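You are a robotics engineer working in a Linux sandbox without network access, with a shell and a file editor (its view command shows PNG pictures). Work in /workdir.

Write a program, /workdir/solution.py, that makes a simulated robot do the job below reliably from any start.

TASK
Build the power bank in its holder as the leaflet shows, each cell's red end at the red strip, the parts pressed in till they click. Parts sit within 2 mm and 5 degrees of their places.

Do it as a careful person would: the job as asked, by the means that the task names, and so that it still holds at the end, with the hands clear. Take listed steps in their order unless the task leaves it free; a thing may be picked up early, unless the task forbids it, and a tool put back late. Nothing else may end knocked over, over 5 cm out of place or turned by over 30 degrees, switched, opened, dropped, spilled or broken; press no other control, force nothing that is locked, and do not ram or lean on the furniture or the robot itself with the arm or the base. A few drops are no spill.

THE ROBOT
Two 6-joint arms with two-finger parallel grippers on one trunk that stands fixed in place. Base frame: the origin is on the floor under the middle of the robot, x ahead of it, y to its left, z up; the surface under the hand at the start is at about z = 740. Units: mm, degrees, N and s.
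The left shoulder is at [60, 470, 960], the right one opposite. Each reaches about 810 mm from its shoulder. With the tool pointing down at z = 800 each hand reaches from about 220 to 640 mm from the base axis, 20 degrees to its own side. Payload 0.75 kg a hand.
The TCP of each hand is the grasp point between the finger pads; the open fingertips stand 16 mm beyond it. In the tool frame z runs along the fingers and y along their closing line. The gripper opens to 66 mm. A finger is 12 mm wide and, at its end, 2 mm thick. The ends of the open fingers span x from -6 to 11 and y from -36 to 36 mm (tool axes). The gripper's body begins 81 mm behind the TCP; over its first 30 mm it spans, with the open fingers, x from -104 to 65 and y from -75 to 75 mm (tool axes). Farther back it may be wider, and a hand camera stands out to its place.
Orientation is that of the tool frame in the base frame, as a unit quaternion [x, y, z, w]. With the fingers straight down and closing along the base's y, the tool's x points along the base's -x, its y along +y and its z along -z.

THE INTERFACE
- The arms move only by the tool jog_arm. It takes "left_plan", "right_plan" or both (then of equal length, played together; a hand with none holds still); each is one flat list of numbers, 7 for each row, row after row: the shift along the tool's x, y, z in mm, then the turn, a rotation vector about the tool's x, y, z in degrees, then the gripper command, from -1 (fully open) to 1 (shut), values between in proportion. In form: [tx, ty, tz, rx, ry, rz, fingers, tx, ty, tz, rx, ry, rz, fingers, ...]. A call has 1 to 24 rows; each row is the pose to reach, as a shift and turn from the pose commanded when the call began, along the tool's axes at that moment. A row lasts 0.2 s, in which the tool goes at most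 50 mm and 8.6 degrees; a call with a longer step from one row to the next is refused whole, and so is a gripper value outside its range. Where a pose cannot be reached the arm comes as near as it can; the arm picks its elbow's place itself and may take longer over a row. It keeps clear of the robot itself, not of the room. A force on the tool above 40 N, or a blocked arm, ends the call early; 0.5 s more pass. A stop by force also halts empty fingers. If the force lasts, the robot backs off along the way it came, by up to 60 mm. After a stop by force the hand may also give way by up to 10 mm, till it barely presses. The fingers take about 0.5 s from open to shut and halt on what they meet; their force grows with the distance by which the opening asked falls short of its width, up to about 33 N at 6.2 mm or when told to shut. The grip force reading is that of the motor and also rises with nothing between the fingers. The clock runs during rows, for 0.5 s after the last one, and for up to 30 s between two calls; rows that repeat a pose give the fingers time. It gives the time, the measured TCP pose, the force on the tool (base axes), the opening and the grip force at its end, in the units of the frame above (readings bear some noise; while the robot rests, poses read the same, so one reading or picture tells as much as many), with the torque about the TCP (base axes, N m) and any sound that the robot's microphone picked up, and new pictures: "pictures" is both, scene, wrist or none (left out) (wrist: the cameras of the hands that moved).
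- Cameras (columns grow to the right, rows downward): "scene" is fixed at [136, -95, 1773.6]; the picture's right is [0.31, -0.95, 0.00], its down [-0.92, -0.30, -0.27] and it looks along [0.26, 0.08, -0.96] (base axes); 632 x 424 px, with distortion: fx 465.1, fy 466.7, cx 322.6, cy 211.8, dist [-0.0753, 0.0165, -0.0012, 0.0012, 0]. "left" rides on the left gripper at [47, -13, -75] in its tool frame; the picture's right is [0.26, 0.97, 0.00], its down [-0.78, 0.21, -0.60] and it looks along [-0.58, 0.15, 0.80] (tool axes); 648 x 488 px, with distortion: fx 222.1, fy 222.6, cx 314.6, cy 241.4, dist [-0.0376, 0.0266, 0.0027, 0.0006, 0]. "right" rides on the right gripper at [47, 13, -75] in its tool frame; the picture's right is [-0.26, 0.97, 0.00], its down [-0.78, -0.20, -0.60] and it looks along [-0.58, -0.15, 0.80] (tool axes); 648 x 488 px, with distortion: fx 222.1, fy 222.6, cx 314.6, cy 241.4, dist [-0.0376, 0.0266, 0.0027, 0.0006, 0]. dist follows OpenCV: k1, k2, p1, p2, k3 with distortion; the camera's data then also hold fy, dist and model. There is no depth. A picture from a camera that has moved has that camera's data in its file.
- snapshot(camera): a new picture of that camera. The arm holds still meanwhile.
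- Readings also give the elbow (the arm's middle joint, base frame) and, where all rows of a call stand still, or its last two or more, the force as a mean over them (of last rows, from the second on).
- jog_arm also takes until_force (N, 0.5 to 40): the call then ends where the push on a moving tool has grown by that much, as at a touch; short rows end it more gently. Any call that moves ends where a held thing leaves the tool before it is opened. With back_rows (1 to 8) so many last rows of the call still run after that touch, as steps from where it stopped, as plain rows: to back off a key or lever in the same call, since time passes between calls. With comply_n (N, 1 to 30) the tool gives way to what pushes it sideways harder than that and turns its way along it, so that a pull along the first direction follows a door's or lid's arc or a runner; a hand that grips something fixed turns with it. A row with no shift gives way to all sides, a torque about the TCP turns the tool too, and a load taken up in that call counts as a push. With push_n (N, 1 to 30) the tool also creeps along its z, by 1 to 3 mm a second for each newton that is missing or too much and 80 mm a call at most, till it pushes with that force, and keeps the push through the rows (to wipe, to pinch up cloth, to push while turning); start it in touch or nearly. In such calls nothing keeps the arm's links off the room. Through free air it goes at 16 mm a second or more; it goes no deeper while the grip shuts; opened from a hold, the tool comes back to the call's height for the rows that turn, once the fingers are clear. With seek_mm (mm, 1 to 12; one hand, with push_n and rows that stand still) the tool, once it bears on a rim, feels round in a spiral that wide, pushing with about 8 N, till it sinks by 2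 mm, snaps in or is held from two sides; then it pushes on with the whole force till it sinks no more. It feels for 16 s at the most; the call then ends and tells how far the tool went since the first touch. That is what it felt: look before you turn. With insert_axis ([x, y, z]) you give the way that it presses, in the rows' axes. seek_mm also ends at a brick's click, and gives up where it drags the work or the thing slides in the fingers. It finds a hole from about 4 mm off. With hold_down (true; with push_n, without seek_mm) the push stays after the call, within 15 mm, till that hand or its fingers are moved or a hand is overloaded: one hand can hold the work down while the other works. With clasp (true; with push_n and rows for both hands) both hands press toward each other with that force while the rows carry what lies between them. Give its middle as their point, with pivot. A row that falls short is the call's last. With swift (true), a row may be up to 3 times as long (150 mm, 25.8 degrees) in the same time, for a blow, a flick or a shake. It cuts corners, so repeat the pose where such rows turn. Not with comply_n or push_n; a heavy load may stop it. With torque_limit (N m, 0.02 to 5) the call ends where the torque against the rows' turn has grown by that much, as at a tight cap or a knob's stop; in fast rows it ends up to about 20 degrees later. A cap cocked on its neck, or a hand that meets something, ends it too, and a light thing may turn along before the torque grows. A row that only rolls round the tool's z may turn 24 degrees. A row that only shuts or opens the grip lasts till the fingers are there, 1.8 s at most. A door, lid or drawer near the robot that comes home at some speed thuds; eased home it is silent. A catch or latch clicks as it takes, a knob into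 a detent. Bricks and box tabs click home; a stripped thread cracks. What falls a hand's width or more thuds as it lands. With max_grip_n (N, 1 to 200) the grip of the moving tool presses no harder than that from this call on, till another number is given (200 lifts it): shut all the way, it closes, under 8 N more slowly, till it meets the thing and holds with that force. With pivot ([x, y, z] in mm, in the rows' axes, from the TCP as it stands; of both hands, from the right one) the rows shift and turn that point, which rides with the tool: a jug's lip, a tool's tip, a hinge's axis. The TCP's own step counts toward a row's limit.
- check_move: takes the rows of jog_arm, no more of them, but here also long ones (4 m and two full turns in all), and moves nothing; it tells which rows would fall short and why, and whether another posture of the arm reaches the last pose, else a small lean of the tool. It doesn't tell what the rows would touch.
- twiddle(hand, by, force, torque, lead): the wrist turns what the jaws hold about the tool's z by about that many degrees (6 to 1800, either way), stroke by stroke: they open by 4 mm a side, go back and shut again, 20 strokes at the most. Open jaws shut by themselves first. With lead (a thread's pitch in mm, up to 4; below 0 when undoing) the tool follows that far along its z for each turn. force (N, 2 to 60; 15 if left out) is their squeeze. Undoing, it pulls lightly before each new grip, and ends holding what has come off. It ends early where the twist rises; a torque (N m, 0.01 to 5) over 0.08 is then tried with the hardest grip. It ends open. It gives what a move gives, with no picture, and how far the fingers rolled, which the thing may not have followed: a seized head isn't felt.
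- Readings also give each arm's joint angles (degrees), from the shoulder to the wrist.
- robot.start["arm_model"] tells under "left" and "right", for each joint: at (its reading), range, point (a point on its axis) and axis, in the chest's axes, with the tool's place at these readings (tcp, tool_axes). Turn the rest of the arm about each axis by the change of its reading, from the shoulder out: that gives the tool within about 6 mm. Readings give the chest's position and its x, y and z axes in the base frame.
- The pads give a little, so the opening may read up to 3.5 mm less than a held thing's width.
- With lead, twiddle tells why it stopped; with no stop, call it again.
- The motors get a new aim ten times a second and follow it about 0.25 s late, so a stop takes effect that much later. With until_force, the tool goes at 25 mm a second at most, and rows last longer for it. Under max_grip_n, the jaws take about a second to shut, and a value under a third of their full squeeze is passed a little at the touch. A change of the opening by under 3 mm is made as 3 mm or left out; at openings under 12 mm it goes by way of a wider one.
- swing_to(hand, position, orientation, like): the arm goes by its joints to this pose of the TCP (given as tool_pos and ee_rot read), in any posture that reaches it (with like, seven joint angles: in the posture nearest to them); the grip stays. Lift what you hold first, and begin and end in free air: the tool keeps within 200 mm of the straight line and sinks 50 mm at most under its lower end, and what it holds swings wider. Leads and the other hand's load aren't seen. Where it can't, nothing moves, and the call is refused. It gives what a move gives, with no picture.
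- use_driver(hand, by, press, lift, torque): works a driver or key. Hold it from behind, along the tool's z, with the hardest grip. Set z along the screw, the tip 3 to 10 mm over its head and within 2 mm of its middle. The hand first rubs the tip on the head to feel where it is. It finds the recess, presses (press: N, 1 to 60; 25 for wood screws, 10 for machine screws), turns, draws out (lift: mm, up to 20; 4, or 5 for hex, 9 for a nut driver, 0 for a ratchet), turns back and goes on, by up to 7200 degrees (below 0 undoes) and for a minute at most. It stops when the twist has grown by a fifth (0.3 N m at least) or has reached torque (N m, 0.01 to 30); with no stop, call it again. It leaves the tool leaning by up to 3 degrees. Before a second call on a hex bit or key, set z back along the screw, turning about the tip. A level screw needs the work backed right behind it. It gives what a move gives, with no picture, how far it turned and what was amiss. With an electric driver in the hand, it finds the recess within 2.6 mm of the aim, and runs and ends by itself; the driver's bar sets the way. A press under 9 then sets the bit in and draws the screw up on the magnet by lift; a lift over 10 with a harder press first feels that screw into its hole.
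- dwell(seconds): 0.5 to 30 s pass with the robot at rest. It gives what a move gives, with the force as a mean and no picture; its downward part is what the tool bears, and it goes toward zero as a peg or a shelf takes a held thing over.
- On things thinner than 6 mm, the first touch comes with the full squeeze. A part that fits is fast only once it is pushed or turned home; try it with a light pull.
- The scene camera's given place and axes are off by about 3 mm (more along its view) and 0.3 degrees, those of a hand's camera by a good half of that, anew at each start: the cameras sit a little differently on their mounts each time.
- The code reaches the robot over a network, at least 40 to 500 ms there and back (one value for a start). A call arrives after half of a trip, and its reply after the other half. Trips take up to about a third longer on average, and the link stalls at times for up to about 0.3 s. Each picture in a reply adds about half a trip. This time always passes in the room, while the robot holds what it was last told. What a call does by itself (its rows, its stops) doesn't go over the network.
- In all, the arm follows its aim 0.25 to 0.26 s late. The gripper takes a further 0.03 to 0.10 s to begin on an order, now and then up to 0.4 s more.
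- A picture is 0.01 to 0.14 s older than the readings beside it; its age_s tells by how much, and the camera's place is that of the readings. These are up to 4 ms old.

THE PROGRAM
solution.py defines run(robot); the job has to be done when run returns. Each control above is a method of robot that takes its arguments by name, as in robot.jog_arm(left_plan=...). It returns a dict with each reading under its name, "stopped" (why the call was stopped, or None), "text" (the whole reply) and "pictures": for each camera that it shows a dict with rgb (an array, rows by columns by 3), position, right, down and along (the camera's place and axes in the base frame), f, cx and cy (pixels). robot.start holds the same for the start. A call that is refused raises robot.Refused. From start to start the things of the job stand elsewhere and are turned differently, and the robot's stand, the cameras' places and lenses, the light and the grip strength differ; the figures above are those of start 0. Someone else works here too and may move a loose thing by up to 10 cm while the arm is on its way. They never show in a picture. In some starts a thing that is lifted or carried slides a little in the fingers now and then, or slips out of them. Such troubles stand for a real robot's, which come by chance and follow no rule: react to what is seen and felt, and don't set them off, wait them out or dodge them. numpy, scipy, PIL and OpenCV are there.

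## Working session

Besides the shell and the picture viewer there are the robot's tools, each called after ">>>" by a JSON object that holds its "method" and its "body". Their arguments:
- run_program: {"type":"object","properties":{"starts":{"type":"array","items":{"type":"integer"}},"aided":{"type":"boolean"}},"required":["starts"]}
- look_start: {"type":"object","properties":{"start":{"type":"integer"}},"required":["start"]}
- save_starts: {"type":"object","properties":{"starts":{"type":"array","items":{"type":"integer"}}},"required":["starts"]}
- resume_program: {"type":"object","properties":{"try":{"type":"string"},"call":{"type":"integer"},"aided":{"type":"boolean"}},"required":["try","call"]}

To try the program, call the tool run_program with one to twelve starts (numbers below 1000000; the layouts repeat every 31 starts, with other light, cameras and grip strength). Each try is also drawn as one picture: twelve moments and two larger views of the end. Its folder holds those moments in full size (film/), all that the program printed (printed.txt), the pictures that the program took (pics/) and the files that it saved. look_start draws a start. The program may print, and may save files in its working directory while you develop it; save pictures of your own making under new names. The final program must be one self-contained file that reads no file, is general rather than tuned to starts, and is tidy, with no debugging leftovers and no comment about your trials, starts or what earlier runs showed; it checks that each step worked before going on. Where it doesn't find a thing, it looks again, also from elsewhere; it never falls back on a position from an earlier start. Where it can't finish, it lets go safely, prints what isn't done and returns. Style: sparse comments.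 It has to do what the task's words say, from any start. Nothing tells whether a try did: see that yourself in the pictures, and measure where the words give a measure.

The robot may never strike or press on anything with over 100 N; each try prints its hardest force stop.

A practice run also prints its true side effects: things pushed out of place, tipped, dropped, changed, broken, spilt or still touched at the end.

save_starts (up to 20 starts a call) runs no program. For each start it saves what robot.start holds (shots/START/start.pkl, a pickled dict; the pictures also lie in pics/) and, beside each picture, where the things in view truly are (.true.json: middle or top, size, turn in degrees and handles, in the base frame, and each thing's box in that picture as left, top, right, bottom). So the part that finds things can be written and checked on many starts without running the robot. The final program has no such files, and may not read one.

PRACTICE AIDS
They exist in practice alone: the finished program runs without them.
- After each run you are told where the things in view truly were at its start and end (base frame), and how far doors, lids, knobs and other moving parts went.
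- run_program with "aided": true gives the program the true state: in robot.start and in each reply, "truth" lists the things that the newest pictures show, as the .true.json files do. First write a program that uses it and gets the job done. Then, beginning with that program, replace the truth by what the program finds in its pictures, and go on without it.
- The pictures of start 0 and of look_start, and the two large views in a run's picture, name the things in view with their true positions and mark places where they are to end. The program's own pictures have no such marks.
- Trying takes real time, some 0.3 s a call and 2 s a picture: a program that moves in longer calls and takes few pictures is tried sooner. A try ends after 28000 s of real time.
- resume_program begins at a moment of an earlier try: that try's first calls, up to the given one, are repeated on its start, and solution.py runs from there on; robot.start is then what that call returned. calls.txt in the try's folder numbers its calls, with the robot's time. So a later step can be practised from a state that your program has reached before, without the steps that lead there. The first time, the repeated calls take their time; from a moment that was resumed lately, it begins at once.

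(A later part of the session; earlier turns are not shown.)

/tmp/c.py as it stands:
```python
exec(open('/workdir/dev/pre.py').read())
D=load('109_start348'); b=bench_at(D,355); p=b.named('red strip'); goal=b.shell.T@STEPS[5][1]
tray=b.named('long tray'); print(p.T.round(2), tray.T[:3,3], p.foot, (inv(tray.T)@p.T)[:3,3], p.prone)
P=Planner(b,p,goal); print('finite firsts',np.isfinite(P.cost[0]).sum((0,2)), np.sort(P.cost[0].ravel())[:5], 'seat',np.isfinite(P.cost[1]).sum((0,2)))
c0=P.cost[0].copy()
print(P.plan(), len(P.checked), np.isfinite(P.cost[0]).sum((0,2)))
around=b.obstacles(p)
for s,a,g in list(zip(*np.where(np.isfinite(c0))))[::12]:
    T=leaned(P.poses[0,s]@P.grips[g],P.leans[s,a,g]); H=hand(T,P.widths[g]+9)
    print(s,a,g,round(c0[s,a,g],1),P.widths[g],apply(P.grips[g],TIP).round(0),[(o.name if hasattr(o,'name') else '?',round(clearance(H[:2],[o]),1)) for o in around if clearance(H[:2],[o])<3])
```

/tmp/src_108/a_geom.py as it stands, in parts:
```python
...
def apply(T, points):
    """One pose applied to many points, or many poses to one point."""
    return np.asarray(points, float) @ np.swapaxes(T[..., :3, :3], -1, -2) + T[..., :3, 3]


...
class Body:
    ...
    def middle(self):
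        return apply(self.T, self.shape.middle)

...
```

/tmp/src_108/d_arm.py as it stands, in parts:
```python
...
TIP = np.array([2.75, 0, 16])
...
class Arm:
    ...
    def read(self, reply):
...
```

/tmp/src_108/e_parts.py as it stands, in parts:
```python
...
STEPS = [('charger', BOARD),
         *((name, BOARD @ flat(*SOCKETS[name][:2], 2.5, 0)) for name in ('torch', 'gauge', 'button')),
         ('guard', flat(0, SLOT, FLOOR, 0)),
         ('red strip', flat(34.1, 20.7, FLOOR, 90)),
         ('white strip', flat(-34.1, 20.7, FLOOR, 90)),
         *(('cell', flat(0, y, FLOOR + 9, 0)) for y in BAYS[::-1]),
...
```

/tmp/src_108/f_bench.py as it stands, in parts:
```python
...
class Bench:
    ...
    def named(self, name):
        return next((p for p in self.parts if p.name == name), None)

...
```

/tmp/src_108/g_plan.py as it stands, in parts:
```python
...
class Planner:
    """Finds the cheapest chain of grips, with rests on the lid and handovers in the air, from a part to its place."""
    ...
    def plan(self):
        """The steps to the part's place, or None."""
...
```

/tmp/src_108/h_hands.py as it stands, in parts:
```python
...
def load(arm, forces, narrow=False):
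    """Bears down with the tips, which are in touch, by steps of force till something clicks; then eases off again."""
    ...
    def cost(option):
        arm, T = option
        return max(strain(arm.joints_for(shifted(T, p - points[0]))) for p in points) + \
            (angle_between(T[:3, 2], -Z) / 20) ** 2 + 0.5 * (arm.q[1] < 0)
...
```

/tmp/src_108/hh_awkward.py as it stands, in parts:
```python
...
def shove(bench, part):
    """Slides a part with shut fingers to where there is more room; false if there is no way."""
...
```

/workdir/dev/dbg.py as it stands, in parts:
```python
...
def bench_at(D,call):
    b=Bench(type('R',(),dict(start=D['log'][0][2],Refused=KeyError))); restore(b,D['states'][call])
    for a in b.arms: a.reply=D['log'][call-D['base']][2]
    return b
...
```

```bash
cd /workdir; cat src/e_parts.py; cat dev/pre.py; cat mk
```

```text
# ---------------------------------------------------------------- the parts: their places and the ways to hold them

def grasps(close, width, tips, tilts, rise=5, cost=0.0, along=-Z):
    """Tool poses in a part's frame that pinch along an axis, tilted about it, with their widths and costs."""
    found = []
    for tip, tilt, flip in itertools.product(np.reshape(tips, (-1, 3)), tilts, SIDES):
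        z = turn(close * tilt) @ along
        R = np.c_[np.cross(close * flip, z), close * flip, z]
        found.append((pose(tip - along * rise * abs(np.sin(np.radians(tilt))) - R @ TIP, R), width, cost + abs(tip[0]) / 60))
    return found


def small_grasps(close, width, height):
    tilts = [0, 12, 24, 36, 42, 48, 54, 66, 78, 90, 102, 114, 126, 138, 156, 180]
    return [g for sign in SIDES for tilt in tilts[sign < 0:]
            for g in grasps(close, width, Z * height + turn(close * sign * tilt) @ Z * 1.2 * (tilt > 20), [sign * tilt], 0)]


def end_grasps(length, tilts, cost=1):
    """Grips from end to end, good only for fetching a part that lies."""
    return [g for tilt in tilts for g in grasps(Z, length, Z * length / 2 - turn(Z * tilt) @ X, [tilt], 0, cost, X)]


TILTS = np.arange(-48, 49, 8)
UPRIGHT, ON_FACE, ON_SIDE, UPSIDE_DOWN = (pose(rotation=turn(v)) for v in (0 * X, 90 * X, 90 * Y, 180 * X))
LEANING = [pose(rotation=turn(Y * angle)) for angle in (-30, -15, 15, 30)]
STRIP_GRIPS = -56, -44, -30, -15, 0, 15, 30, 44, 56
HALF_TURN = [UPRIGHT, flat(0, 0, 0, 180)]


class Kind:
    """A sort of thing: how it looks and may lie, the turns that leave it the same, and the ways to hold it."""

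    def __init__(self, name, colour, lies=(UPRIGHT,), symmetries=(UPRIGHT,), grips=(), rests=(), drop=1, entry=1.7, count=1, turn=180):
        self.name, self.shape, self.entry, self.count, self.turn = name, SHAPES[name], entry, count, turn
        self.step = np.clip(np.sort(self.shape.high - self.shape.low)[1] / 4, 3, 14)
        self.marks, self.sketch = Marks(self.shape, colour, 140, 1.5 + self.step / 3), Marks(self.shape, colour, 30, 1.5 + self.step)
        self.lies, self.symmetries, self.rests, self.drop = np.array(lies), np.array(symmetries), rests, drop
        self.grips, self.widths, self.costs = (np.array([g[k] for g in grips]) for k in range(3))
        self.axis, self.thin = {'cell': X, 'button': Z}.get(name), bool(self.shape.high[1] < 2)
        self.nose, self.small, self.room = 8 * (name == 'cell'), bool(self.shape.radius < 20), 6.5 if name == 'charger' else 9

    def likes(self, T, other):
        """The pose that looks the same as T and is turned least from another."""
        options = T @ self.symmetries
        if self.axis is not None:
            options = [S @ pose(rotation=turn(self.axis * twist_about(inv(S) @ other, self.axis))) for S in options]
        return min(options, key=lambda S: gap(S, other)[1])


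def twist_about(T, axis):
    q = Rotation.from_matrix(T[:3, :3]).as_quat()
    return wrap(2 * np.degrees(np.arctan2(q[:3] @ axis, q[3])))


def plate(name, colour, thickness, places):
    """A plate is held by its faces, and by its edges only to pick it up where it lies flat."""
    grips = grasps(Y, thickness, [(x, 0, 10.5) for x in places], TILTS)
    grips += grasps(Z, 17, [(x, 0.9 - thickness / 2, 8.5) for x in places if abs(x) < 35], TILTS, 5, 0, -Y)
    return Kind(name, colour, (UPRIGHT, ON_FACE, inv(ON_FACE)), HALF_TURN, grips, drop=3, entry=9, turn=90)


KINDS = {kind.name: kind for kind in (
    Kind('holder', AMBER, turn=30), Kind('short tray', PALE, turn=60), Kind('long tray', PALE, turn=45), Kind('lid', STEEL),
    Kind('cell', MINT, symmetries=[pose(rotation=turn(X * a)) for a in (0, -10, 10, -20, 20, -30, 30)],
         grips=grasps(Y, 18, [(x, 0, -3) for x in (-24, -12, 0, 12, 24)], TILTS, 4), rests=[UPRIGHT], drop=10, entry=16, count=6),
    Kind('charger', GREEN, rests=[UPRIGHT],
         grips=grasps(X, 12.35, (10.9, -7.5, 4.8), TILTS) + grasps(Y, 29.6, [(x, 0, 1) for x in (-10, 10)], TILTS, 5, 8)),
    plate('red strip', RED, 2, STRIP_GRIPS), plate('white strip', WHITE, 2, STRIP_GRIPS),
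    plate('guard', BLUE, 3, (-23, -12, 0, 12, 23)),
    Kind('torch', YELLOW, (UPRIGHT, ON_SIDE, ON_FACE, UPSIDE_DOWN), HALF_TURN,
         small_grasps(X, 10, 7) + small_grasps(Y, 12, 7) + end_grasps(14, range(0, 180, 12), 8), (UPRIGHT, ON_SIDE, ON_FACE)),
    Kind('button', ORANGE, (UPRIGHT, ON_FACE),
         [flat(0, 0, 0, yaw) @ end for yaw in range(0, 360, 15) for end in (UPRIGHT, shifted(UPSIDE_DOWN, 17 * Z))],
         small_grasps(X, 9, 8.5) + end_grasps(17, [0]), (UPRIGHT, ON_FACE, UPSIDE_DOWN)),
    Kind('gauge', WHITE, (UPRIGHT, ON_FACE, ON_SIDE, UPSIDE_DOWN), HALF_TURN,
         small_grasps(X, 26, 8) + small_grasps(Y, 11, 8) + end_grasps(16, range(6, 180, 12)), (UPRIGHT, ON_FACE)))}
LEVELS = {SHAPES['long tray']: [6], SHAPES['short tray']: [6, 15], SHAPES['lid']: [13], SHAPES['shell']: [FLOOR, 26]}
RACKS = {'charger': ('short tray', flat(45, -47.5, 15, -4)), 'guard': ('short tray', flat(73.5, 35.7, 6, 90)),
         'red strip': ('long tray', flat(118, 0, 6, 90)), 'white strip': ('long tray', flat(72, 0, 6, 90))}
TRAYS = SHAPES['long tray'], SHAPES['short tray']
BOARD = flat(0, POCKET, FLOOR + 0.5, 0)
STEPS = [('charger', BOARD),
         *((name, BOARD @ flat(*SOCKETS[name][:2], 2.5, 0)) for name in ('torch', 'gauge', 'button')),
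         ('guard', flat(0, SLOT, FLOOR, 0)),
         ('red strip', flat(34.1, 20.7, FLOOR, 90)),
         ('white strip', flat(-34.1, 20.7, FLOOR, 90)),
         *(('cell', flat(0, y, FLOOR + 9, 0)) for y in BAYS[::-1]),
         ('lid', flat(0, 0, 25.9, 0))]


class Part(Body):
    def __init__(self, name, T):
        super().__init__(SHAPES[name], T)
        self.name, self.kind, self.symmetries = name, KINDS[name], KINDS[name].symmetries
        self.seated, self.propped, self.score, self.failures = False, False, 0, 0

    @property
    def foot(self):
        return apply(self.T, self.shape.points)[:, 2].min()

    @property
    def prone(self):
        return self.kind.thin and abs(self.T[2, 1]) > 0.99


def resting(shape, T, level):
    """The pose raised or lowered till the shape stands on a level."""
    return shifted(T, Z * (level - apply(T, shape.points)[:, 2].min()))


def levelled(part):
    """The pose of a part set square on the face that it nearly lies on."""
    axis = max(part.T[:3, :3].T if part.kind.axis is None else [part.T[:3, :3] @ part.kind.axis], key=lambda v: abs(v[2]))
    square = Z * np.sign(axis[2]) if abs(axis[2]) > 0.55 else axis * (1, 1, 0)
    return turned(part.T, unit(np.cross(axis, square)) * angle_between(axis, square), part.middle)


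# ---------------------------------------------------------------- finding things in pictures

def borne(points, supports, level):
    """Which of the points have something right under them at a level, and room above."""
    def distances(z):
        p = np.c_[points, np.full(len(points), z)]
        return np.min([np.full(len(p), z - TABLE)] + [b.shape.distances(apply(inv(b.T), p)) for b in supports], 0)
    return (distances(level) < 3) & (distances(level + 3) > -2)


def levels_of(supports):
    return {TABLE} | {round(b.T[2, 3] + h) for b in supports for h in LEVELS.get(b.shape, [])}


def lowered(part, view, level):
    """The part's pose moved along the line of sight till it stands on a level."""
    ray = part.middle - view.T[:3, 3]
    return shifted(part.T, ray / ray[2] * (level - part.foot))


def candidates(kind, lies, views, supports, region, limit):
    """Rough poses at which a thing's colours agree with the views, the best first."""
    shape, marks, step, poses = kind.shape, kind.marks, kind.step, []
    yaws = np.linspace(-180, 180, int(np.clip(6 * shape.radius / step, 12, 60)), endpoint=False)
    turns = np.array([flat(0, 0, 0, yaw) for yaw in yaws if abs(yaw) <= kind.turn])
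    pixels = [np.argwhere(v.likeness(marks.colours[0])[::2, ::2] > 0.5)[:, ::-1] * 2 for v in views]
    levels = levels_of([] if shape in TRAYS else supports)
    for lie, level, stand in itertools.product(lies, levels, (0, 20) if kind.name == 'lid' else (0,)):
        T = resting(shape, lie, level + stand)
        middle = apply(T, shape.middle)
        seeds = np.vstack([np.zeros((0, 3))] + [v.on_level(p, middle[2]) for v, p in zip(views, pixels) if len(p)])
        seeds = np.rint(seeds[region(seeds), :2] / step).astype(int)
        votes = np.zeros((512, 512), np.float32)
        np.add.at(votes, tuple(seeds.T + 200), 1)
        votes = cv2.blur(votes, (9, 9) if kind.name == 'holder' else (3, 3))
        seeds = np.argwhere(votes > 0.15)
        seeds = (seeds[np.argsort(-votes[tuple(seeds.T)])] - 200) * step
        seeds = seeds[borne(seeds, supports, level)][:1500]
        found = np.tile(turns @ shifted(T, -middle * (1, 1, 0)), (len(seeds), 1, 1, 1))
        found[..., :2, 3] += seeds[:, None]
        poses.append(found.reshape(-1, 4, 4))
    poses, rng = np.concatenate(poses), np.random.default_rng(0)
    for body, u in itertools.product(supports, (-0.7, 0, 0.7)):
        spine = apply(inv(body.T), apply(poses, shape.middle + X * u * shape.high[0]))
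        near = np.flatnonzero(((spine > body.shape.low - 5) & (spine < body.shape.high + 5)).all(1))
        depths = np.concatenate([body.shape.distances(p) for p in np.array_split(spine[near], len(near) // 10000 + 1)])
        poses = np.delete(poses, near[depths < min(shape.high - shape.middle) - 5], 0)
    for pattern in (kind.sketch, marks):
        poses = poses[np.argsort(-pattern.agreement(poses, views)[0])[:1500]]
    poses = distinct(kind, poses, 3 * limit + 6)
    for size in (0.7, 0.5, 0.35, 0.2) if len(poses) else ():
        steps = rng.normal(size=(50, 4)) * size * (step, step, 2.5, yaws[1] - yaws[0]) * (np.arange(50) > 0)[:, None]
        slides = rng.normal(size=50) * size * shape.high[0] / 7 * (np.arange(50) % 2)
        tried = np.array([[shifted(turned(T, Z * s[3], apply(T, shape.middle)), s[:3] + T[:3, 0] * (1, 1, 0) * slide)
                           for s, slide in zip(steps, slides)] for T in poses])
        score = marks.agreement(tried.reshape(-1, 4, 4), views)[0].reshape(len(poses), -1)
        poses = tried[np.arange(len(poses)), score.argmax(1)][np.argsort(-score.max(1))]
    return distinct(kind, poses, limit)


def distinct(kind, poses, limit):
    """The first of the poses that differ from one another."""
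    kept = []
    while len(poses) and len(kept) < limit:
        kept.append(poses[0])
        near = norm(apply(poses, kind.shape.middle) - apply(poses[0], kind.shape.middle)) < max(6, kind.shape.radius / 3)
        same = (poses[0] @ kind.symmetries)[:, None, :3, :3]
        alike = (poses[:, :3, :3] * same).sum((2, 3)).max(0) > 1 + 2 * np.cos(np.radians(30))
        poses = poses[~(near & alike)]
    return np.array(kept)


def refine(part, views, others, size=3.0, reaches=(10, 5, 3), gripping=False):
    """Fits a lying thing in several views, as the last of them sees it, and gives it a score."""
    lean = size / 2 if gripping else 2 * size if part.shape.radius < 70 else min(size / 4, 0.8)
    if part.kind.small or part.prone:  # its lean cannot be told well enough from pictures
        part.T, lean = part.T if part.propped else levelled(part), 0
    shifts, axes = (size, size, min(size, 4)), np.diag([lean, lean, min(3 * size, 60 * size / part.shape.radius)])
    if level := part.kind.thin and abs(part.T[2, 0]) < 0.01:  # from the side, a slope is easily taken for a turn
        axes = np.array([lean * part.T[:3, 0], axes[2]])
    if gripping and part.kind.thin and abs(part.T[2, 1]) < 0.9:  # edge-on, little but its heading and its place across can be told
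        shifts, axes = part.T[:3, :3].T * [[size / 8], [size], [size / 8]], part.T[None, :3, 2] * size / 2
    if part.kind.axis is not None:
        along = part.T[:3, :3] @ part.kind.axis
        axes = (axes - np.outer(axes @ along, along)).round(6)
    for body in others:
        body.fitted = False
    part.fitted = True
    seeing = [v for v in views if part.kind.marks.agreement(part.T[None], [v])[1][0] > 0.15]
    starts = [v.T for v in seeing]
    freedoms = [freedom([v], v.T[:3, 3], 0.002 * norm(v.T[:3, 3] - part.middle), 0.1) for v in seeing]
    Fit([(v, [part] + others) for v in seeing], [freedom([part], part.middle, shifts, axes)] + freedoms, reaches, 250)
    weights = (0.3, 0.8) if part.name == 'white strip' else (1, 0.5)  # in shade it has the colour of its tray
    part.score = np.dot(weights, (part.kind.marks.agreement(part.T[None], views)[0][0], share(part)))
    part.score -= 0.1 * (part.kind.thin and not level)
    if seeing:
        part.T = starts[-1] @ inv(seeing[-1].T) @ part.T
    for view, T in zip(seeing, starts):
        view.T = T
    if part.shape in TRAYS:
        part.T = flat(*part.T[:2, 3], TABLE, heading(part.T[:3, 0]))
    if part.kind.thin and part.T[2, 2] > 0.95:  # a slight lean is hard to see, and the fingers take it out
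        part.T = turned(part.T, -part.T[:3, 0] * np.degrees(np.arcsin(part.T[2, 1])), apply(part.T, 13 * Z))


def fit_ends(name, T, view, others, depth):
    """A plate slid lengthwise and along the line of sight till its ends fit, which are too short to count in a general fit."""
    part = Part(name, T)
    part.fitted = True
    slides = [12 * T[:3, 0], depth * unit(part.middle - view.T[:3, 3])]
    Fit([(view, [part] + others)], [freedom([part], part.middle, slides, 0)], (36, 10))
    refine(part, [view], others, 1.5, (5, 3))
    return part


def find_lean(part, views, others):
    """Lets a block lean where it then fits several views clearly better, as when it is propped on an edge."""
    fit, shares = Part(part.name, part.T), []
    fit.fitted = True
    for lean in (0, 0, 12, 12):
        freedoms = [freedom([fit], fit.middle, 2, (lean, lean, 5))] + [freedom([v], v.T[:3, 3], 1.5, 0) for v in views]
        Fit([(v, [fit] + others) for v in views], freedoms, (14, 6, 3), 250)
        shares.append(share(fit))
    if shares[-1] > max(shares[:2]) + 0.06 and gap(levelled(fit), fit.T)[1] > 10:
        part.T, part.propped = resting(fit.shape, fit.T, max(fit.foot, TABLE)), True


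def top_shown(part, view):
    """From -1 to 1, how surely a view shows a block's lens or display where the block's pose has it."""
    top = part.shape.solids[-1]
    points = apply(part.T, top.points.max(0) * [(x, y, 1) for x in (-0.55, 0.55) for y in (-0.3, -0.1, 0.1, 0.3)])
    pixels, facing = view.project(points), unit(view.T[:3, 3] - points.mean(0)) @ part.T[:3, 2]
    x, y = pixels[view.inside(pixels)].round().astype(int).T
    free = view.depths[y // 4, x // 4] > apply(inv(view.T), points)[:, 2].min() - 5
    shown = (2 * view.likeness(top.colour)[y, x] - 1) @ free / len(points) * np.clip(4 * facing - 1, 0, 1)
    return min(shown, max(5 * share(part) - 2, 0))


def search(name, views, others, region, wanted=1, lies=None, hints=()):
    """The likeliest places of a kind of thing, fitted and scored, the best first."""
    kind = KINDS[name]
    for view in views if region or hints else ():
        view.cover(others)
    rough = candidates(kind, kind.lies if lies is None else lies, views, others, region, wanted + 2) if region else []
    found = [Part(name, T) for T in [*hints, *rough] + [T @ pose(rotation=turn(Y)) for T in rough if kind.thin and T[2, 2] > 0.5]]
    for k, part in enumerate(found):
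        if kind.shape in TRAYS:
            refine(part, views, others, 15, (36, 12))
        refine(part, views, others)
        part.score += 0.2 * (k < len(hints))
    found = [p for p in found if p.score > 0.5 + 0.2 * kind.small and share(p) > (0.55 if name == 'white strip' else 0.25)]
    return sorted(found, key=lambda p: -p.score)
import glob as _g
for _f in sorted(_g.glob('/workdir/src/*.py'))+['/workdir/dev/dbg.py']: exec(compile(open(_f).read(),_f,'exec'))
#!/bin/bash
# mk runner "cfg dict"
cd /workdir; echo "CFG=dict($2)" > /tmp/cfg.py; python dev/build.py dev/rec.py dev/trace.py /tmp/cfg.py dev/$1.py; python -c "import solution"
```

```bash
cd /workdir; cat src/b_models.py; sed -n '/def examine/,/^    def [a-z_]*(self/p' src/f_bench.py; timeout 300 python /tmp/c.py
```

```text
# ---------------------------------------------------------------- the things of the job

MAT, PALE, BLACK, AMBER, INK = (78, 130, 133), (180, 179, 172), (66, 65, 65), (165, 120, 60), (35, 36, 36)
GREEN, CREAM, STEEL, BLUE, RED = (70, 115, 78), (215, 208, 185), (178, 178, 179), (60, 78, 145), (210, 82, 72)
MINT, YELLOW, ORANGE, WHITE = (82, 172, 120), (215, 200, 70), (215, 130, 65), (230, 229, 222)
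MIRROR, CHIP, GOLD = (110, 140, 140), (80, 78, 80), (190, 160, 100)
SIDEWAYS = pose(rotation=turn(Y * 90))
SIDES = (-1, 1)
FLOOR = 18.0
BAYS = 75.7 - 22 * np.arange(6)
SLOT, POCKET = -49.05, -70.6
SOCKETS = {'torch': (26.0, -3.83, 5.3, 6.3), 'gauge': (0.0, 7.6, 13.3, 5.75), 'button': (-24.85, 7.09, 4.8, 4.8)}


def holder_shape():
    """The origin is on the table, and the charger's pocket lies toward -y."""
    s = [prism(rounded(49.5, 109.4, 5.6), 0, 4.9, BLACK), box(-43.5, 43.5, -96.1, 96.1, 4.9, 15.5, AMBER)]
    for a in SIDES:
        s.append(box(-40, 40, a * 92.8, a * 96.1, 15.5, 20.8, AMBER))
        for b in SIDES:
            s += [prism(circle(a * 42.8, b * 103.35, 3.2, 12), 4.9, 5, WHITE),
                  box(a * 40, a * 43.5, b * 46, b * 96.1, 15.5, 20.8, AMBER)]
    return Shape(s)


def shell_shape():
    outline = rounded(38.8, 91.7, 4.5)
    s = [prism(outline, 15.5, FLOOR, BLACK), box(-30.3, 30.3, SLOT - 1.8, SLOT + 1.8, FLOOR, FLOOR + 0.1, INK)]
    for a in SIDES:
        s += [prism([p for p in outline if a * p[0] > 35.6] + [(a * 35.56, b * 91.3) for b in SIDES], FLOOR, 25.2, BLACK),
              prism([(b * x, a * y) for b in SIDES for x, y in ((35.56, 88.5), (35.56, 91.3), (34.3, 91.7))], FLOOR, 25.2, BLACK),
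              box(a * 35.56, a * 36.5, -86.4, 86.4, 25.2, 27.6, BLACK), box(-33.7, 33.7, a * 88.5, a * 89.2, 25.2, 27.6, BLACK),
              box(-35.56, 35.56, SLOT + a * 1.8, SLOT + a * 4.4, FLOOR, 26.2, BLACK),
              box(a * 30.3, a * 35.56, SLOT - 1.8, SLOT + 1.8, FLOOR, 26.2, BLACK),
              box(a * 33.2, a * 34.7, POCKET - 16.8, POCKET + 16.4, FLOOR, 19.9, BLACK)]
        s += [box(a * 15, a * 33.2, POCKET - 0.2 + b * 15.15, POCKET - 0.2 + b * 16.6, FLOOR, 19.9, BLACK) for b in SIDES]
    for y in BAYS:
        s += [box(20.35, 27.35, y - 1, y + 1, FLOOR, FLOOR + 0.05, RED), box(22.85, 24.85, y - 3.5, y + 3.5, FLOOR, FLOOR + 0.06, RED),
              box(-24.75, -23, y - 3.55, y + 3.55, FLOOR, FLOOR + 0.05, PALE), box(-32.6, 32.6, y + 9.5, y + 12.5, FLOOR, 26.2, BLACK)]
    return Shape(s)


def charger_shape():
    s = [box(-32.85, 32.85, -14.8, 14.8, 0, 2.5, GREEN), box(-28.65, -21.25, -11.55, -4.15, 2.5, 5.5, CHIP)]
    s += [box(a * 4.72, a * 17.07, -14.2, -0.68, 2.5, 7.7, STEEL) for a in SIDES]
    return Shape(s + [wall for socket in SOCKETS.values() for wall in rim(*socket, 1.22, 2.5, 4.2, CREAM)])


def guard_shape():
    return Shape([box(-30, 30, -1.4, 1.4, 0, 17, BLUE)] +
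                 [box(x - 2.55, x + 2.55, -1.5, 1.5, 10.6, 15.5, CHIP) for x in (-18, -9, 9, 18)] +
                 [box(x - 1.1, x + 1.1, -1.5, 1.5, 1.6, 5.6, GOLD) for x in range(-12, 13, 6)])


def strip_shape(colour):
    """On white the contacts look darker or lighter with the light, so they are left out there."""
    return Shape([box(-65, 65, -1, 1, 0, 17, colour)] +
                 [prism(circle(x, 9, 4.5, 12), -1.2, 1.2, STEEL, pose(rotation=turn(X * 90)))
                  for x in range(-55, 56, 22) if colour != WHITE])


def cell_shape():
    return Shape([prism(circle(0, 0, radius, n), a, b, colour, SIDEWAYS) for radius, n, a, b, colour in (
        (9, 24, -32.4, 24.6, MINT), (9, 24, 24.6, 32, RED), (7.4, 16, -32.5, -32.4, MIRROR), (7, 16, 32, 32.1, PALE))])


def lid_shape():
    return Shape([prism(rounded(39, 92, 5.3), 0, 13, STEEL), prism(circle(-25.1, -63.9, 5, 16), 13, 13.1, ORANGE),
                  prism(circle(26.3, -75, 4.1, 16), 13, 13.1, WHITE), box(-13, 13, -69.3, -57.5, 13, 13.1, INK)])


def tray_shape(half_x, blocks):
    """A tray with its rails and stands, each given by its middle, half size and top."""
    return Shape([prism(rounded(half_x - 0.3, 84.7, 7), 0, 6, PALE)] +
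                 [box(x - a, x + a, y - b, y + b, 6, top, PALE, True) for x, y, a, b, top in blocks])


def finger_shape(side):
    """One finger in the tool's frame when the gripper is shut."""
    def section(z, x0, x1, y0, y1):
        return [(x, side * y, z) for x in (x0, x1) for y in (y0, y1)]
    middle, knee = section(-38, -21.75, 18.5, 5.45, 25.55), section(-58, -27, 27, 7.6, 37.6)
    return Shape([Solid(section(16, -2.2, 7.7, 0, 1.9) + middle, INK),
                  Solid(middle + section(-49, -27, 27, 6.8, 36.8) + knee, INK, True),
                  Solid(section(-58, -19, 19, 7.6, 40) + section(-85, -19, 19, 9, 40), INK, True)], 2.5)


SHAPES = {'holder': holder_shape(), 'shell': shell_shape(), 'charger': charger_shape(), 'guard': guard_shape(),
          'cell': cell_shape(), 'lid': lid_shape(),
          'long tray': tray_shape(150, [(x, y + s * 8, 23, 1.3, 9) for x in (-104, -6) for y in (-54, 0, 54) for s in SIDES] +
                                  [(x + s * 3.2, y, 2, 5, 12) for x in (72, 118) for y in (-44, 44) for s in SIDES]),
          'short tray': tray_shape(100, [(73.5 + s * 3.8, y, 2, 5, 12) for y in (16, 55.5) for s in SIDES] +
                                   [(0, 54, 10.5, 4.3, 11), (-60, -25, 4, 4.8, 11), (-66, 45, 3, 3, 11), (46, -48, 24, 10, 15)]),
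          'red strip': strip_shape(RED), 'white strip': strip_shape(WHITE),
          'gauge': Shape([box(-13, 13, -5.4, 5.4, 0, 16, WHITE), box(-12.2, 12.2, -4.9, 4.9, 16, 16.1, INK)]),
          'torch': Shape([box(-5, 5, -5.95, 5.95, 0, 13.75, YELLOW), prism(circle(0, 0, 4, 16), 13.75, 14, MIRROR)]),
          'button': Shape([Solid([(*c, z) for r, z in ((4, 0), (4.5, 0.5), (4.5, 16.5), (4, 17)) for c in circle(0, 0, r)], ORANGE)])}
FINGERS = [finger_shape(side) for side in SIDES]
PALM = Shape([box(-40, 40, -75, 75, -150, -81, INK, True), box(-104, 0, -28, 28, -140, -81, INK, True),
              box(30, 65, -32, 32, -110, -68, INK, True), box(-40, 40, -45, 45, -235, -150, INK, True)], 12)
    def examine(self, part):
        """Looks closely at a part, from several sides where its top has to be told; false if it is not there."""
        kind, others, middle = part.kind, self.things(part), part.middle
        facing = part.T[:3, 1] * (1, 1, 0) * np.sign(part.T[0, 1]) * kind.thin
        view = self.look(middle, 105 + part.shape.radius / 2, facing - Z)
        found = search(part.name, [view], others, lambda p: norm((p - middle)[:, :2]) < 25 + part.shape.radius / 2, hints=[part.T])
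        if found and 'strip' in part.name:  # its contacts look alike
            found = search(part.name, [view], others, None, hints=[found[0].T @ pose(X * shift) for shift in (0, -22, 22, -44, 44)])
        if not found or not has_room(found[0], [p for p in self.parts if p.seated and p.name == part.name]):
            return False
        part.T, part.propped = found[0].T, False
        levels = [z for z in levels_of(others) if borne(part.middle[None, :2], others, z)[0]]
        level = min(levels, key=lambda z: abs(z - part.foot), default=part.foot)
        if kind.small or (kind.thin or part.name == 'cell') and abs(part.T[2, 0]) < 0.04 and part.foot < level + 6 * kind.thin:
            part.T = lowered(part, view, level)
        if kind.thin:
            fits = [fit_ends(part.name, T, view, others, depth) for T in (part.T, found[0].T) for depth in (0.5, 3)]
            part.T = max(fits, key=lambda fit: fit.score - 0.02 * abs(fit.foot - level)).T
        if part.name in ('torch', 'gauge'):
            find_lean(part, self.find_top(part, [view], level), others)
        return True

    def find_top(self, part, views, level):
[[ -0.03  -0.    -1.   641.98]
 [ -1.     0.     0.03 208.06]
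 [  0.     1.    -0.   747.15]
 [  0.     0.     0.     1.  ]] [526.67 204.02 740.  ] 745.925579913546 [115.26   5.36   7.15] True
finite firsts [4 0] [ 8.89  9.65 10.73 15.56   inf] seat [12 36]
None 6 [0 0]
0 0 253 15.6 17 [-30.   2.   8.] [('long tray', np.float64(-1.5))]
```

```bash
cd /workdir; sed -n 1,215p src/h_hands.py
```

```text
# ---------------------------------------------------------------- taking and leaving parts

FORCES = (10, 18, 25, 31, 37, 42)
DITHERS = np.array([(0, 0, 0), (0, 0, 0), (0.7, 0, 0), (-0.7, 0, 0), (0, 0.7, 0), (0, -0.7, 0)])
PRESSED_FROM_ABOVE = {'cell': (8, [(x, 0, 8.1) for x in (0, -12, 12)]), 'charger': (0, [(0, y, -0.35) for y in (3, 6, 1)])}


def hover(arm, T, height):
    """Joint angles above a pose, drawn in toward the shoulder where the arm would be too straight."""
    inward = unit((arm.shoulder - T[:3, 3]) * (1, 1, 0))
    q = arm.joints_for(np.array([shifted(T, Z * height + inward * d) for d in range(0, 60, 3)]))
    return q[(strain(q) + np.arange(len(q)) * 0.5).argmin()]


def glide(arm, T, pictures='none', step=5, free=True):
    return move({arm: arm.line(T, step)}, pictures, free)


def rise(arm, height, pictures='none'):
    """Straight up out of the work, then on to a height."""
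    path = np.vstack([arm.line(shifted(arm.tool, Z * min(height, 18)), 5), hover(arm, arm.tool, height)])
    return move({arm: path}, pictures, free=False)


def settle_at(arm, T, within=0.6, tries=3):
    for _ in range(tries):
        if norm(arm.tip - apply(T, TIP)) > within:
            move({arm: arm.joints_for(T)})


def descend(arm, T, up):
    """Comes down onto a pose, and anew from a little above it where the sticky joints leave the tips off it."""
    for attempt in range(3):
        if attempt:
            glide(arm, shifted(T, up * 3.5), step=3)
        glide(arm, T, step=3)
        miss = arm.tip - apply(T, TIP)
        if -2 < miss @ up < 0.7 and norm(np.cross(miss, up)) < 1.3:
            return
    if miss @ up > 1:
        glide(arm, shifted(T, -up), step=3, free=False)


def squeeze(arm, grip, pictures='none'):
    arm.grip = grip
    return send({arm: [arm.aim] * 3}, pictures)


def ease(arm, part, force):
    """Takes the push off the fingers at the charger, where one would sink in beside the torch's socket and stick."""
    if part.name == 'charger':
        send({arm: [arm.aim + arm.give(arm.q, force * Z)] * 2})


def let_go(arm, room=8):
    """Opens the fingers; where they would wedge between the neighbours and take those along, less widely."""
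    part = arm.held
    part.T, arm.held = arm.tool @ arm.hold, None
    for _ in range(3):
        squeeze(arm, arm.width + room)
        if arm.opening > min(arm.grip, OPEN) - 1:
            return
        room = max(arm.opening - arm.width - 1, 2)
        squeeze(arm, 0)
        if part.name == 'cell' and room == 2:
            glide(arm, shifted(arm.tool, Z * 3), step=2, free=False)
    squeeze(arm, arm.width + 2)


def in_hand(bench, arm, loose):
    """How a held part may shift. Its own hand sees a thin one only edge-on, and cannot tell a small one's distance or turn."""
    axes, kind = arm.tool[:3, :3].T, arm.held.kind
    if kind.small and loose < 3:
        across = unit(np.cross(axes[1], arm.tip - arm.camera_at(arm.q)[:3, 3]))
        return freedom([arm.held], arm.tip, [1.5 * loose * across, 0.2 * axes[1]], 0)
    loose = 0.05 if kind.thin and arm.width < 5 and not bench.witness else loose
    return freedom([arm.held], arm.tip, axes * [[1.5 * loose], [0.2], [1.5 * loose]], axes * [[0.7], [3 * loose], [0.7]])


def gripped(arm):
    return max(arm.width - 4, 0.35) < arm.opening < arm.width + (-0.1 if arm.held.kind.small else 2.5)


def check_grip(arm):
    if not gripped(arm):
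        raise Setback(f'the {arm.held.name} is not in the fingers as it should be')


def views_for(bench, arm):
    """The hand's view and that of the other hand if it watches, with the freedom of the latter."""
    views = [bench.view(a) for a in (arm, bench.witness) if a]
    return views, [freedom([v], arm.tip, 0.4, 0.15) for v in views[1:]]


def find_hold(bench, arm, loose=1.0):
    """Fits the held part in the pictures."""
    check_grip(arm)
    (views, freedoms), part = views_for(bench, arm), arm.held
    if bench.witness:  # a plate's ends are too short to count in a general fit
        Fit([(views[1], bench.scene([part]))],
            [in_hand(bench, arm, 1), freedom([part], part.middle, [12 * part.T[:3, 0]], 0)], (20, 5, 36, 10))
        arm.hold = inv(arm.tool) @ part.T
    for size, reaches in ((loose, (10 * len(views), 5, 3)), (3, (30, 10, 5, 3))):
        bodies = bench.scene([part])
        Fit([(view, bodies) for view in views], [in_hand(bench, arm, size)] + freedoms, reaches)
        if share(part) > 0.35:
            arm.hold = inv(arm.tool) @ part.T
            return
    raise Setback(f'the {part.name} is not seen in the fingers')


def take_bearing(bench, arm, marks, size=1.0):
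    """Fits the given things and the held part in the pictures, and corrects the arm's pose by them."""
    (views, freedoms), held = views_for(bench, arm), [arm.held] if arm.held else []
    view, camera, places, bodies = views[0], views[0].T, [b.T for b in marks], bench.scene(marks + held)
    freedoms += [freedom([view] + view.fingers + held, arm.tip, size, size / 3)] + [in_hand(bench, arm, 0.4) for _ in held]
    freedoms += [freedom([b], b.middle, 0.5 if b is bench.holder else 0.25, (0, 0, 0.3)) for b in marks[1:]]
    Fit([(v, bodies) for v in views], freedoms, (20, 8, 3) if size > 2 else (9, 5, 3))
    for body, T in zip(marks, places):
        body.T = T
    if sum(b.support for b in marks) < max(100, 0.25 * sum(b.seen for b in marks)):
        return False
    if held and share(arm.held) > 0.3:
        arm.hold = inv(view.T @ inv(camera) @ arm.tool) @ arm.held.T
    arm.local = view.T @ inv(camera) @ arm.local
    return True


def post_witness(bench, arm, place, marks):
    """Sends the other hand to watch a long part from the side as it goes in."""
    other, target = bench.other(arm), place[:3, 3] + Z * 15
    away = unit((target - other.shoulder) * (1, 1, 0))
    across = unit(np.cross(place[:3, 0], Z))
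    busy = bench.loaded(arm, arm.tool) + bench.loaded(arm, place @ inv(arm.hold))
    _, q = bench.viewpoint(other, target, 200, across * np.sign(across @ away) + 0.4 * away - Z * 1.1, busy)
    if q is not None:
        bench.travel(other, q, 'wrist')
        if take_bearing(bench, other, marks, 3):
            bench.witness = other


def reach(bench, part, step, opening, up=Z, depth=0):
    """Steers the fingers to their place at a part by sight, and gives the pose that they were to take."""
    arm, others, views = step.arm, bench.things(part), []
    goal = leaned(part.T @ step.grip, step.lean)
    aside = goal[:3, :2] @ (-22, -24 * arm.sign) * (1, 1, 0)
    arm.grip = min(step.width + 24, OPEN)
    bench.travel(arm, hover(arm, shifted(goal, aside), 42), 'wrist')
    for size, height in ((4, 18), (1.5, 5)):
        views.append(bench.view(arm))
        views[-1].cover(others)
        refine(part, views, others, size, (20, 8, 3) if size > 2 else (10, 5, 3), True)
        goal = leaned(part.T @ step.grip, step.lean)
        if max(part.score, share(part) * part.kind.thin) < 0.4 or not np.isfinite(strain(arm.joints_for(goal))):
            raise Setback(f'the {part.name} is not where it was')
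        arm.grip = opening
        glide(arm, shifted(goal, up * height), 'wrist' if size > 2 else 'none')
    settle_at(arm, shifted(goal, up * height), 1.2, 1)
    descend(arm, shifted(goal, -Z * depth), up)
    return goal


def grasp(bench, part, step, giver=None):
    arm = step.arm
    part.T = part.kind.likes(giver.tool @ giver.hold if giver else part.T, step.T)
    up, depth = (-(part.T @ step.grip)[:3, 2], 1) if giver else (Z, 2 * part.prone)
    goal = reach(bench, part, step, step.width + part.kind.room, up, depth)
    off = inv(arm.tool) @ goal
    off = shifted(turned(np.eye(4), Y * turn_of(off), TIP), (apply(off, TIP) - TIP) * (1, 0, 1))
    ease(arm, part, 1.1)
    arm.held, arm.hold, arm.width, part.propped = part, off @ inv(step.grip), step.width, False
    try:
        squeeze(arm, 0)
    except Setback:
        arm.steady()


def lift(bench, arm, pictures='none'):
    """Raises the held part, after sliding it out where it lies under the lid's rim."""
    def room(shift, bodies):
        return clearance(bench.loaded(arm, shifted(arm.tool, shift))[::-1], bodies, 3)
    lid, around = [bench.named('lid')], bench.obstacles()
    if room(12 * Z, lid) < 1.5:
        shifts = (turn(Z * yaw) @ X * far + Z for far in range(6, 70, 6) for yaw in range(0, 360, 30))
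        free = (s for s in shifts if room(s + 12 * Z, lid) > 2.9 and
                min(room(s * (u, u, 1), around) for u in (0.5, 1)) > min(room(Z, around), 0) - 1)
        glide(arm, shifted(arm.tool, next(free, Z)), step=3, free=False)
    rise(arm, 35, pictures)


def pick(bench, part, step, giver=None):
    arm = step.arm
    grasp(bench, part, step, giver)
    if part.name == 'torch' and step.width < 13 and (arm.opening > 9.9) != (step.width > 11):
        arm.hold, arm.width = arm.hold @ flat(0, 0, 0, 90), 22 - step.width  # its sides differ too little for the camera
    check_grip(arm)
    if giver:
        let_go(giver, 14)
        glide(giver, giver.tool @ pose(-Z * 45), step=10, free=False)
        bench.park(giver)
        rise(arm, 5, 'wrist')
    else:
        lift(bench, arm, 'wrist')
    find_hold(bench, arm)


def hand_over(bench, part, step):
    bench.travel(step.arm, step.T @ inv(step.arm.hold))
    check_grip(step.arm)
    pick(bench, part, step.taker, step.arm)


def rest(bench, part, step):
```

```bash
cd /workdir; cat > /tmp/c2.py <<'EOF'
exec(open('/workdir/dev/pre.py').read())
D=load('109_start348'); b=bench_at(D,355); p=b.named('red strip'); goal=b.shell.T@STEPS[5][1]
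tray=b.named('long tray'); print([(q.name,q.middle.round()) for q in b.parts if not q.seated])
b.tried=[]
b.park=lambda *a,**k:None
def reach(bench,part,step,o): print('reach',step.arm.sign,apply(part.T@step.grip,TIP).round(1),(part.T@step.grip)[:3,:3].round(2)); return part.T@step.grip
def glide(*a,**k): pass
def rise(*a,**k): pass
m=p.middle.copy()
import time; t=time.time()
print(shove(b,p), p.middle-m, time.time()-t)
P=Planner(b,p,goal); print('finite firsts',np.isfinite(P.cost[0]).sum((0,2)), P.plan())
EOF
timeout 500 python /tmp/c2.py; grep -n "def stances" -A16 src/*.py
```

```text
[('short tray', array([ 451., -258.,  748.])), ('long tray', array([527., 204., 746.])), ('lid', array([426., -23., 766.])), ('cell', array([518., 207., 752.])), ('cell', array([422., 125., 756.])), ('cell', array([422., 206., 756.])), ('cell', array([519., 259., 753.])), ('cell', array([535.,  98., 751.])), ('cell', array([327., 182., 750.])), ('white strip', array([599., 204., 755.])), ('red strip', array([633., 208., 747.]))]
reach 1 [633.5 208.3 750.4] [[-0.48  0.79  0.39]
 [ 0.73  0.6  -0.32]
 [-0.48  0.13 -0.87]]
True [ 0. 90.  0.] 14.153602123260498
finite firsts [53  0] [<__main__.Step object at 0x7fbbf0f23d10>, <__main__.Step object at 0x7fbbf38cee00>, <__main__.Step object at 0x7fbbf3b76850>]
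src/h_hands.py:246:def stances(bench, arm, tip, step=3):
src/h_hands.py-247-    """The tool's poses with its tips at a point and its jaws about level, and their costs."""
src/h_hands.py-248-    R = turn(Z * heading(tip - arm.shoulder)) @ attitudes(step)
src/h_hands.py-249-    R = R[np.abs(R[..., 2, 1]) < 0.3]
src/h_hands.py-250-    T = pose(tip - R @ TIP, R)
src/h_hands.py-251-    cost = bench.strain(arm, T) + (T[:, 2, 1] / 0.2) ** 2
src/h_hands.py-252-    ok = np.isfinite(cost) & ((T[:, 2, :3] @ PALM.points.T).min(1) + T[:, 2, 3] > TABLE + 6)
src/h_hands.py-253-    return T[ok], cost[ok]
src/h_hands.py-254-
src/h_hands.py-255-
src/h_hands.py-256-def pressing(bench, points):
src/h_hands.py-257-    """The arm that reaches some points best with shut fingers, and its pose at the first of them."""
src/h_hands.py-258-    def cost(option):
src/h_hands.py-259-        arm, T = option
src/h_hands.py-260-        return max(strain(arm.joints_for(shifted(T, p - points[0]))) for p in points) + \
src/h_hands.py-261-            (angle_between(T[:3, 2], -Z) / 20) ** 2 + 0.5 * (arm.q[1] < 0)
src/h_hands.py-262-    arm, T = min(((arm, pointed(arm, points[0], tilt)) for arm in bench.arms for tilt in range(0, 52, 4)), key=cost)
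```

```bash
cd /workdir; ./e <<'EOF'
sub(J,"or not part.kind.thin and shove(bench, part))","or (part.prone or not part.kind.thin) and shove(bench, part))")
EOF
./mk r5 "sts=[('109_start348',355)],steps=[5],loud=1,fails=3"
```

```text
(no output)
```

>>> {"method": "resume_program", "body": {"try": "109_start348", "call": 355, "aided": true}}

```text
start 348: the program ran to its end; ended at 1158 s after 91 calls; force stops 1, the hardest at 40 N; side effects: none; picture: runs/110_start348/film.png
truly, at the start (base frame, mm): red contact strip middle [639.0, 203.0, 754.0], turned -91.0 degrees; white contact strip middle [593.0, 204.0, 754.0], turned -91.0 degrees; protection board middle [524.0, -246.0, 754.0], turned -108.0 degrees; round cell middle [322.0, 182.0, 749.0], turned -146.0 degrees; round cell middle [416.0, 207.0, 755.0], turned 89.0 degrees; round cell middle [416.0, 124.0, 755.0], turned 104.0 degrees; round cell middle [515.0, 259.0, 755.0], turned -91.0 degrees; round cell middle [514.0, 205.0, 755.0], turned -91.0 degrees; round cell middle [530.0, 100.0, 752.0], turned 130.0 degrees; charger board middle [473.0, -317.0, 759.0], turned -111.0 degrees; charge gauge middle [505.0, -202.0, 751.0], turned 168.0 degrees; power button middle [387.0, -320.0, 750.0], turned -144.0 degrees; torch module middle [332.0, 20.0, 745.0], turned -50.0 degrees; upper shell middle [420.0, -23.0, 767.0], turned -81.0 degrees; thumb nut middle [450.0, 345.0, 758.0], turned -90.0 degrees; parts board middle [420.0, -23.0, 756.0], turned -79.0 degrees
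truly, at the end (base frame, mm): red contact strip middle [569.0, -15.0, 767.0], turned -90.0 degrees; white contact strip middle [594.0, 205.0, 754.0], turned -91.0 degrees; protection board middle [535.0, -85.0, 767.0], turned 180.0 degrees; round cell middle [322.0, 182.0, 749.0], turned -146.0 degrees; round cell middle [417.0, 207.0, 755.0], turned 89.0 degrees; round cell middle [417.0, 125.0, 755.0], turned 104.0 degrees; round cell middle [516.0, 260.0, 755.0], turned -91.0 degrees; round cell middle [515.0, 206.0, 755.0], turned -91.0 degrees; round cell middle [531.0, 100.0, 752.0], turned 130.0 degrees; charger board middle [535.0, -107.0, 762.0], turned -90.0 degrees; charge gauge middle [535.0, -99.0, 768.0], turned -89.0 degrees; power button middle [510.0, -100.0, 768.0], turned -119.0 degrees; torch module middle [561.0, -111.0, 767.0], turned 91.0 degrees; upper shell middle [420.0, -23.0, 767.0], turned -81.0 degrees; lower shell middle [535.0, -35.0, 762.0], turned -90.0 degrees; parts board middle [420.0, -23.0, 756.0], turned -79.0 degrees
356 EXAMINE red strip True [633.5 208.4 747.5] z[-1.    0.03 -0.  ] h-92 true [628 209 751] t113 y-92 746-756
356 PLAN red strip None
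357 EXAMINE red strip True [633.4 207.9 747. ] z[-1.    0.03 -0.  ] h-92 true [628 209 751] t113 y-92 746-756
357 PLAN red strip None
366 SHOVE True [-1. 91.  4.]
367 EXAMINE red strip False [632.7 299.1 750.5] z[-1.    0.04 -0.  ] h-92 true [631 215 751] t121 y-91 746-757
369 STOCK short 0.00 [ 451 -258  748] | long  0.00 [527 204 746] | lid 0.00 [426 -23 766] | cell 0.00 [518 207 752] | cell 0.00 [422 125 756] | cell 0.00 [422 206 756] | cell 0.00 [519 259 753] | cell 0.00 [535  98 751] | cell 0.00 [327 182 750] | white 0.00 [599 204 755] | red s 0.55 [641 203 753]
371 EXAMINE red strip True [636.  215.4 752.6] z[ 0.61 -0.01  0.79] h-91 true [631 215 751] t121 y-91 746-757
371 PLAN red strip None
372 EXAMINE red strip True [637.  215.2 751.9] z[ 0.81 -0.02  0.58] h-91 true [631 215 751] t121 y-91 746-757
372 PLAN red strip pick:l/36@-15L-16 pass:l/45@-15 seat:r/40@44
383 SETBACK in check_grip the red strip is not in the fingers as it should be
390 STOCK short 0.00 [ 451 -258  748] | long  0.79 [527 205 746] | lid 0.00 [426 -23 766] | cell 1.13 [520 207 752] | cell 0.56 [422 123 755] | cell 0.00 [422 206 756] | cell 1.06 [519 260 755] | cell 0.76 [535  96 750] | cell 0.00 [327 182 750] | white 0.88 [600 205 756] | red s 1.23 [629 215 747]
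391 EXAMINE red strip True [629.2 215.3 747.6] z[-1.    0.02  0.  ] h-91 true [624 215 747] t90 y-91 746-748
391 PLAN red strip pick:l/32@-15 pass:l/53@-15 seat:r/40@44
403 PLAN red strip pass:l/53@-14 seat:r/40@44
418 PLAN red strip seat:r/40@44
438  touch [ 1.4 -0.3  2.5] ends [ 1.5 -0.3  2.6] [ 1.3 -0.3  2.4] true [570 -15 770] t4 y-90 761-778
446  in place red strip True 0.92 true [569 -15 767] t0 y-90 758-775
446 DONE red strip
steps re446 | clicks 4 calls 446 cpu 33
```

```bash
cd /workdir; cp -r src /tmp/src_110; ./mk r1 "loud=0,fails=20"
```

```text
(no output)
```

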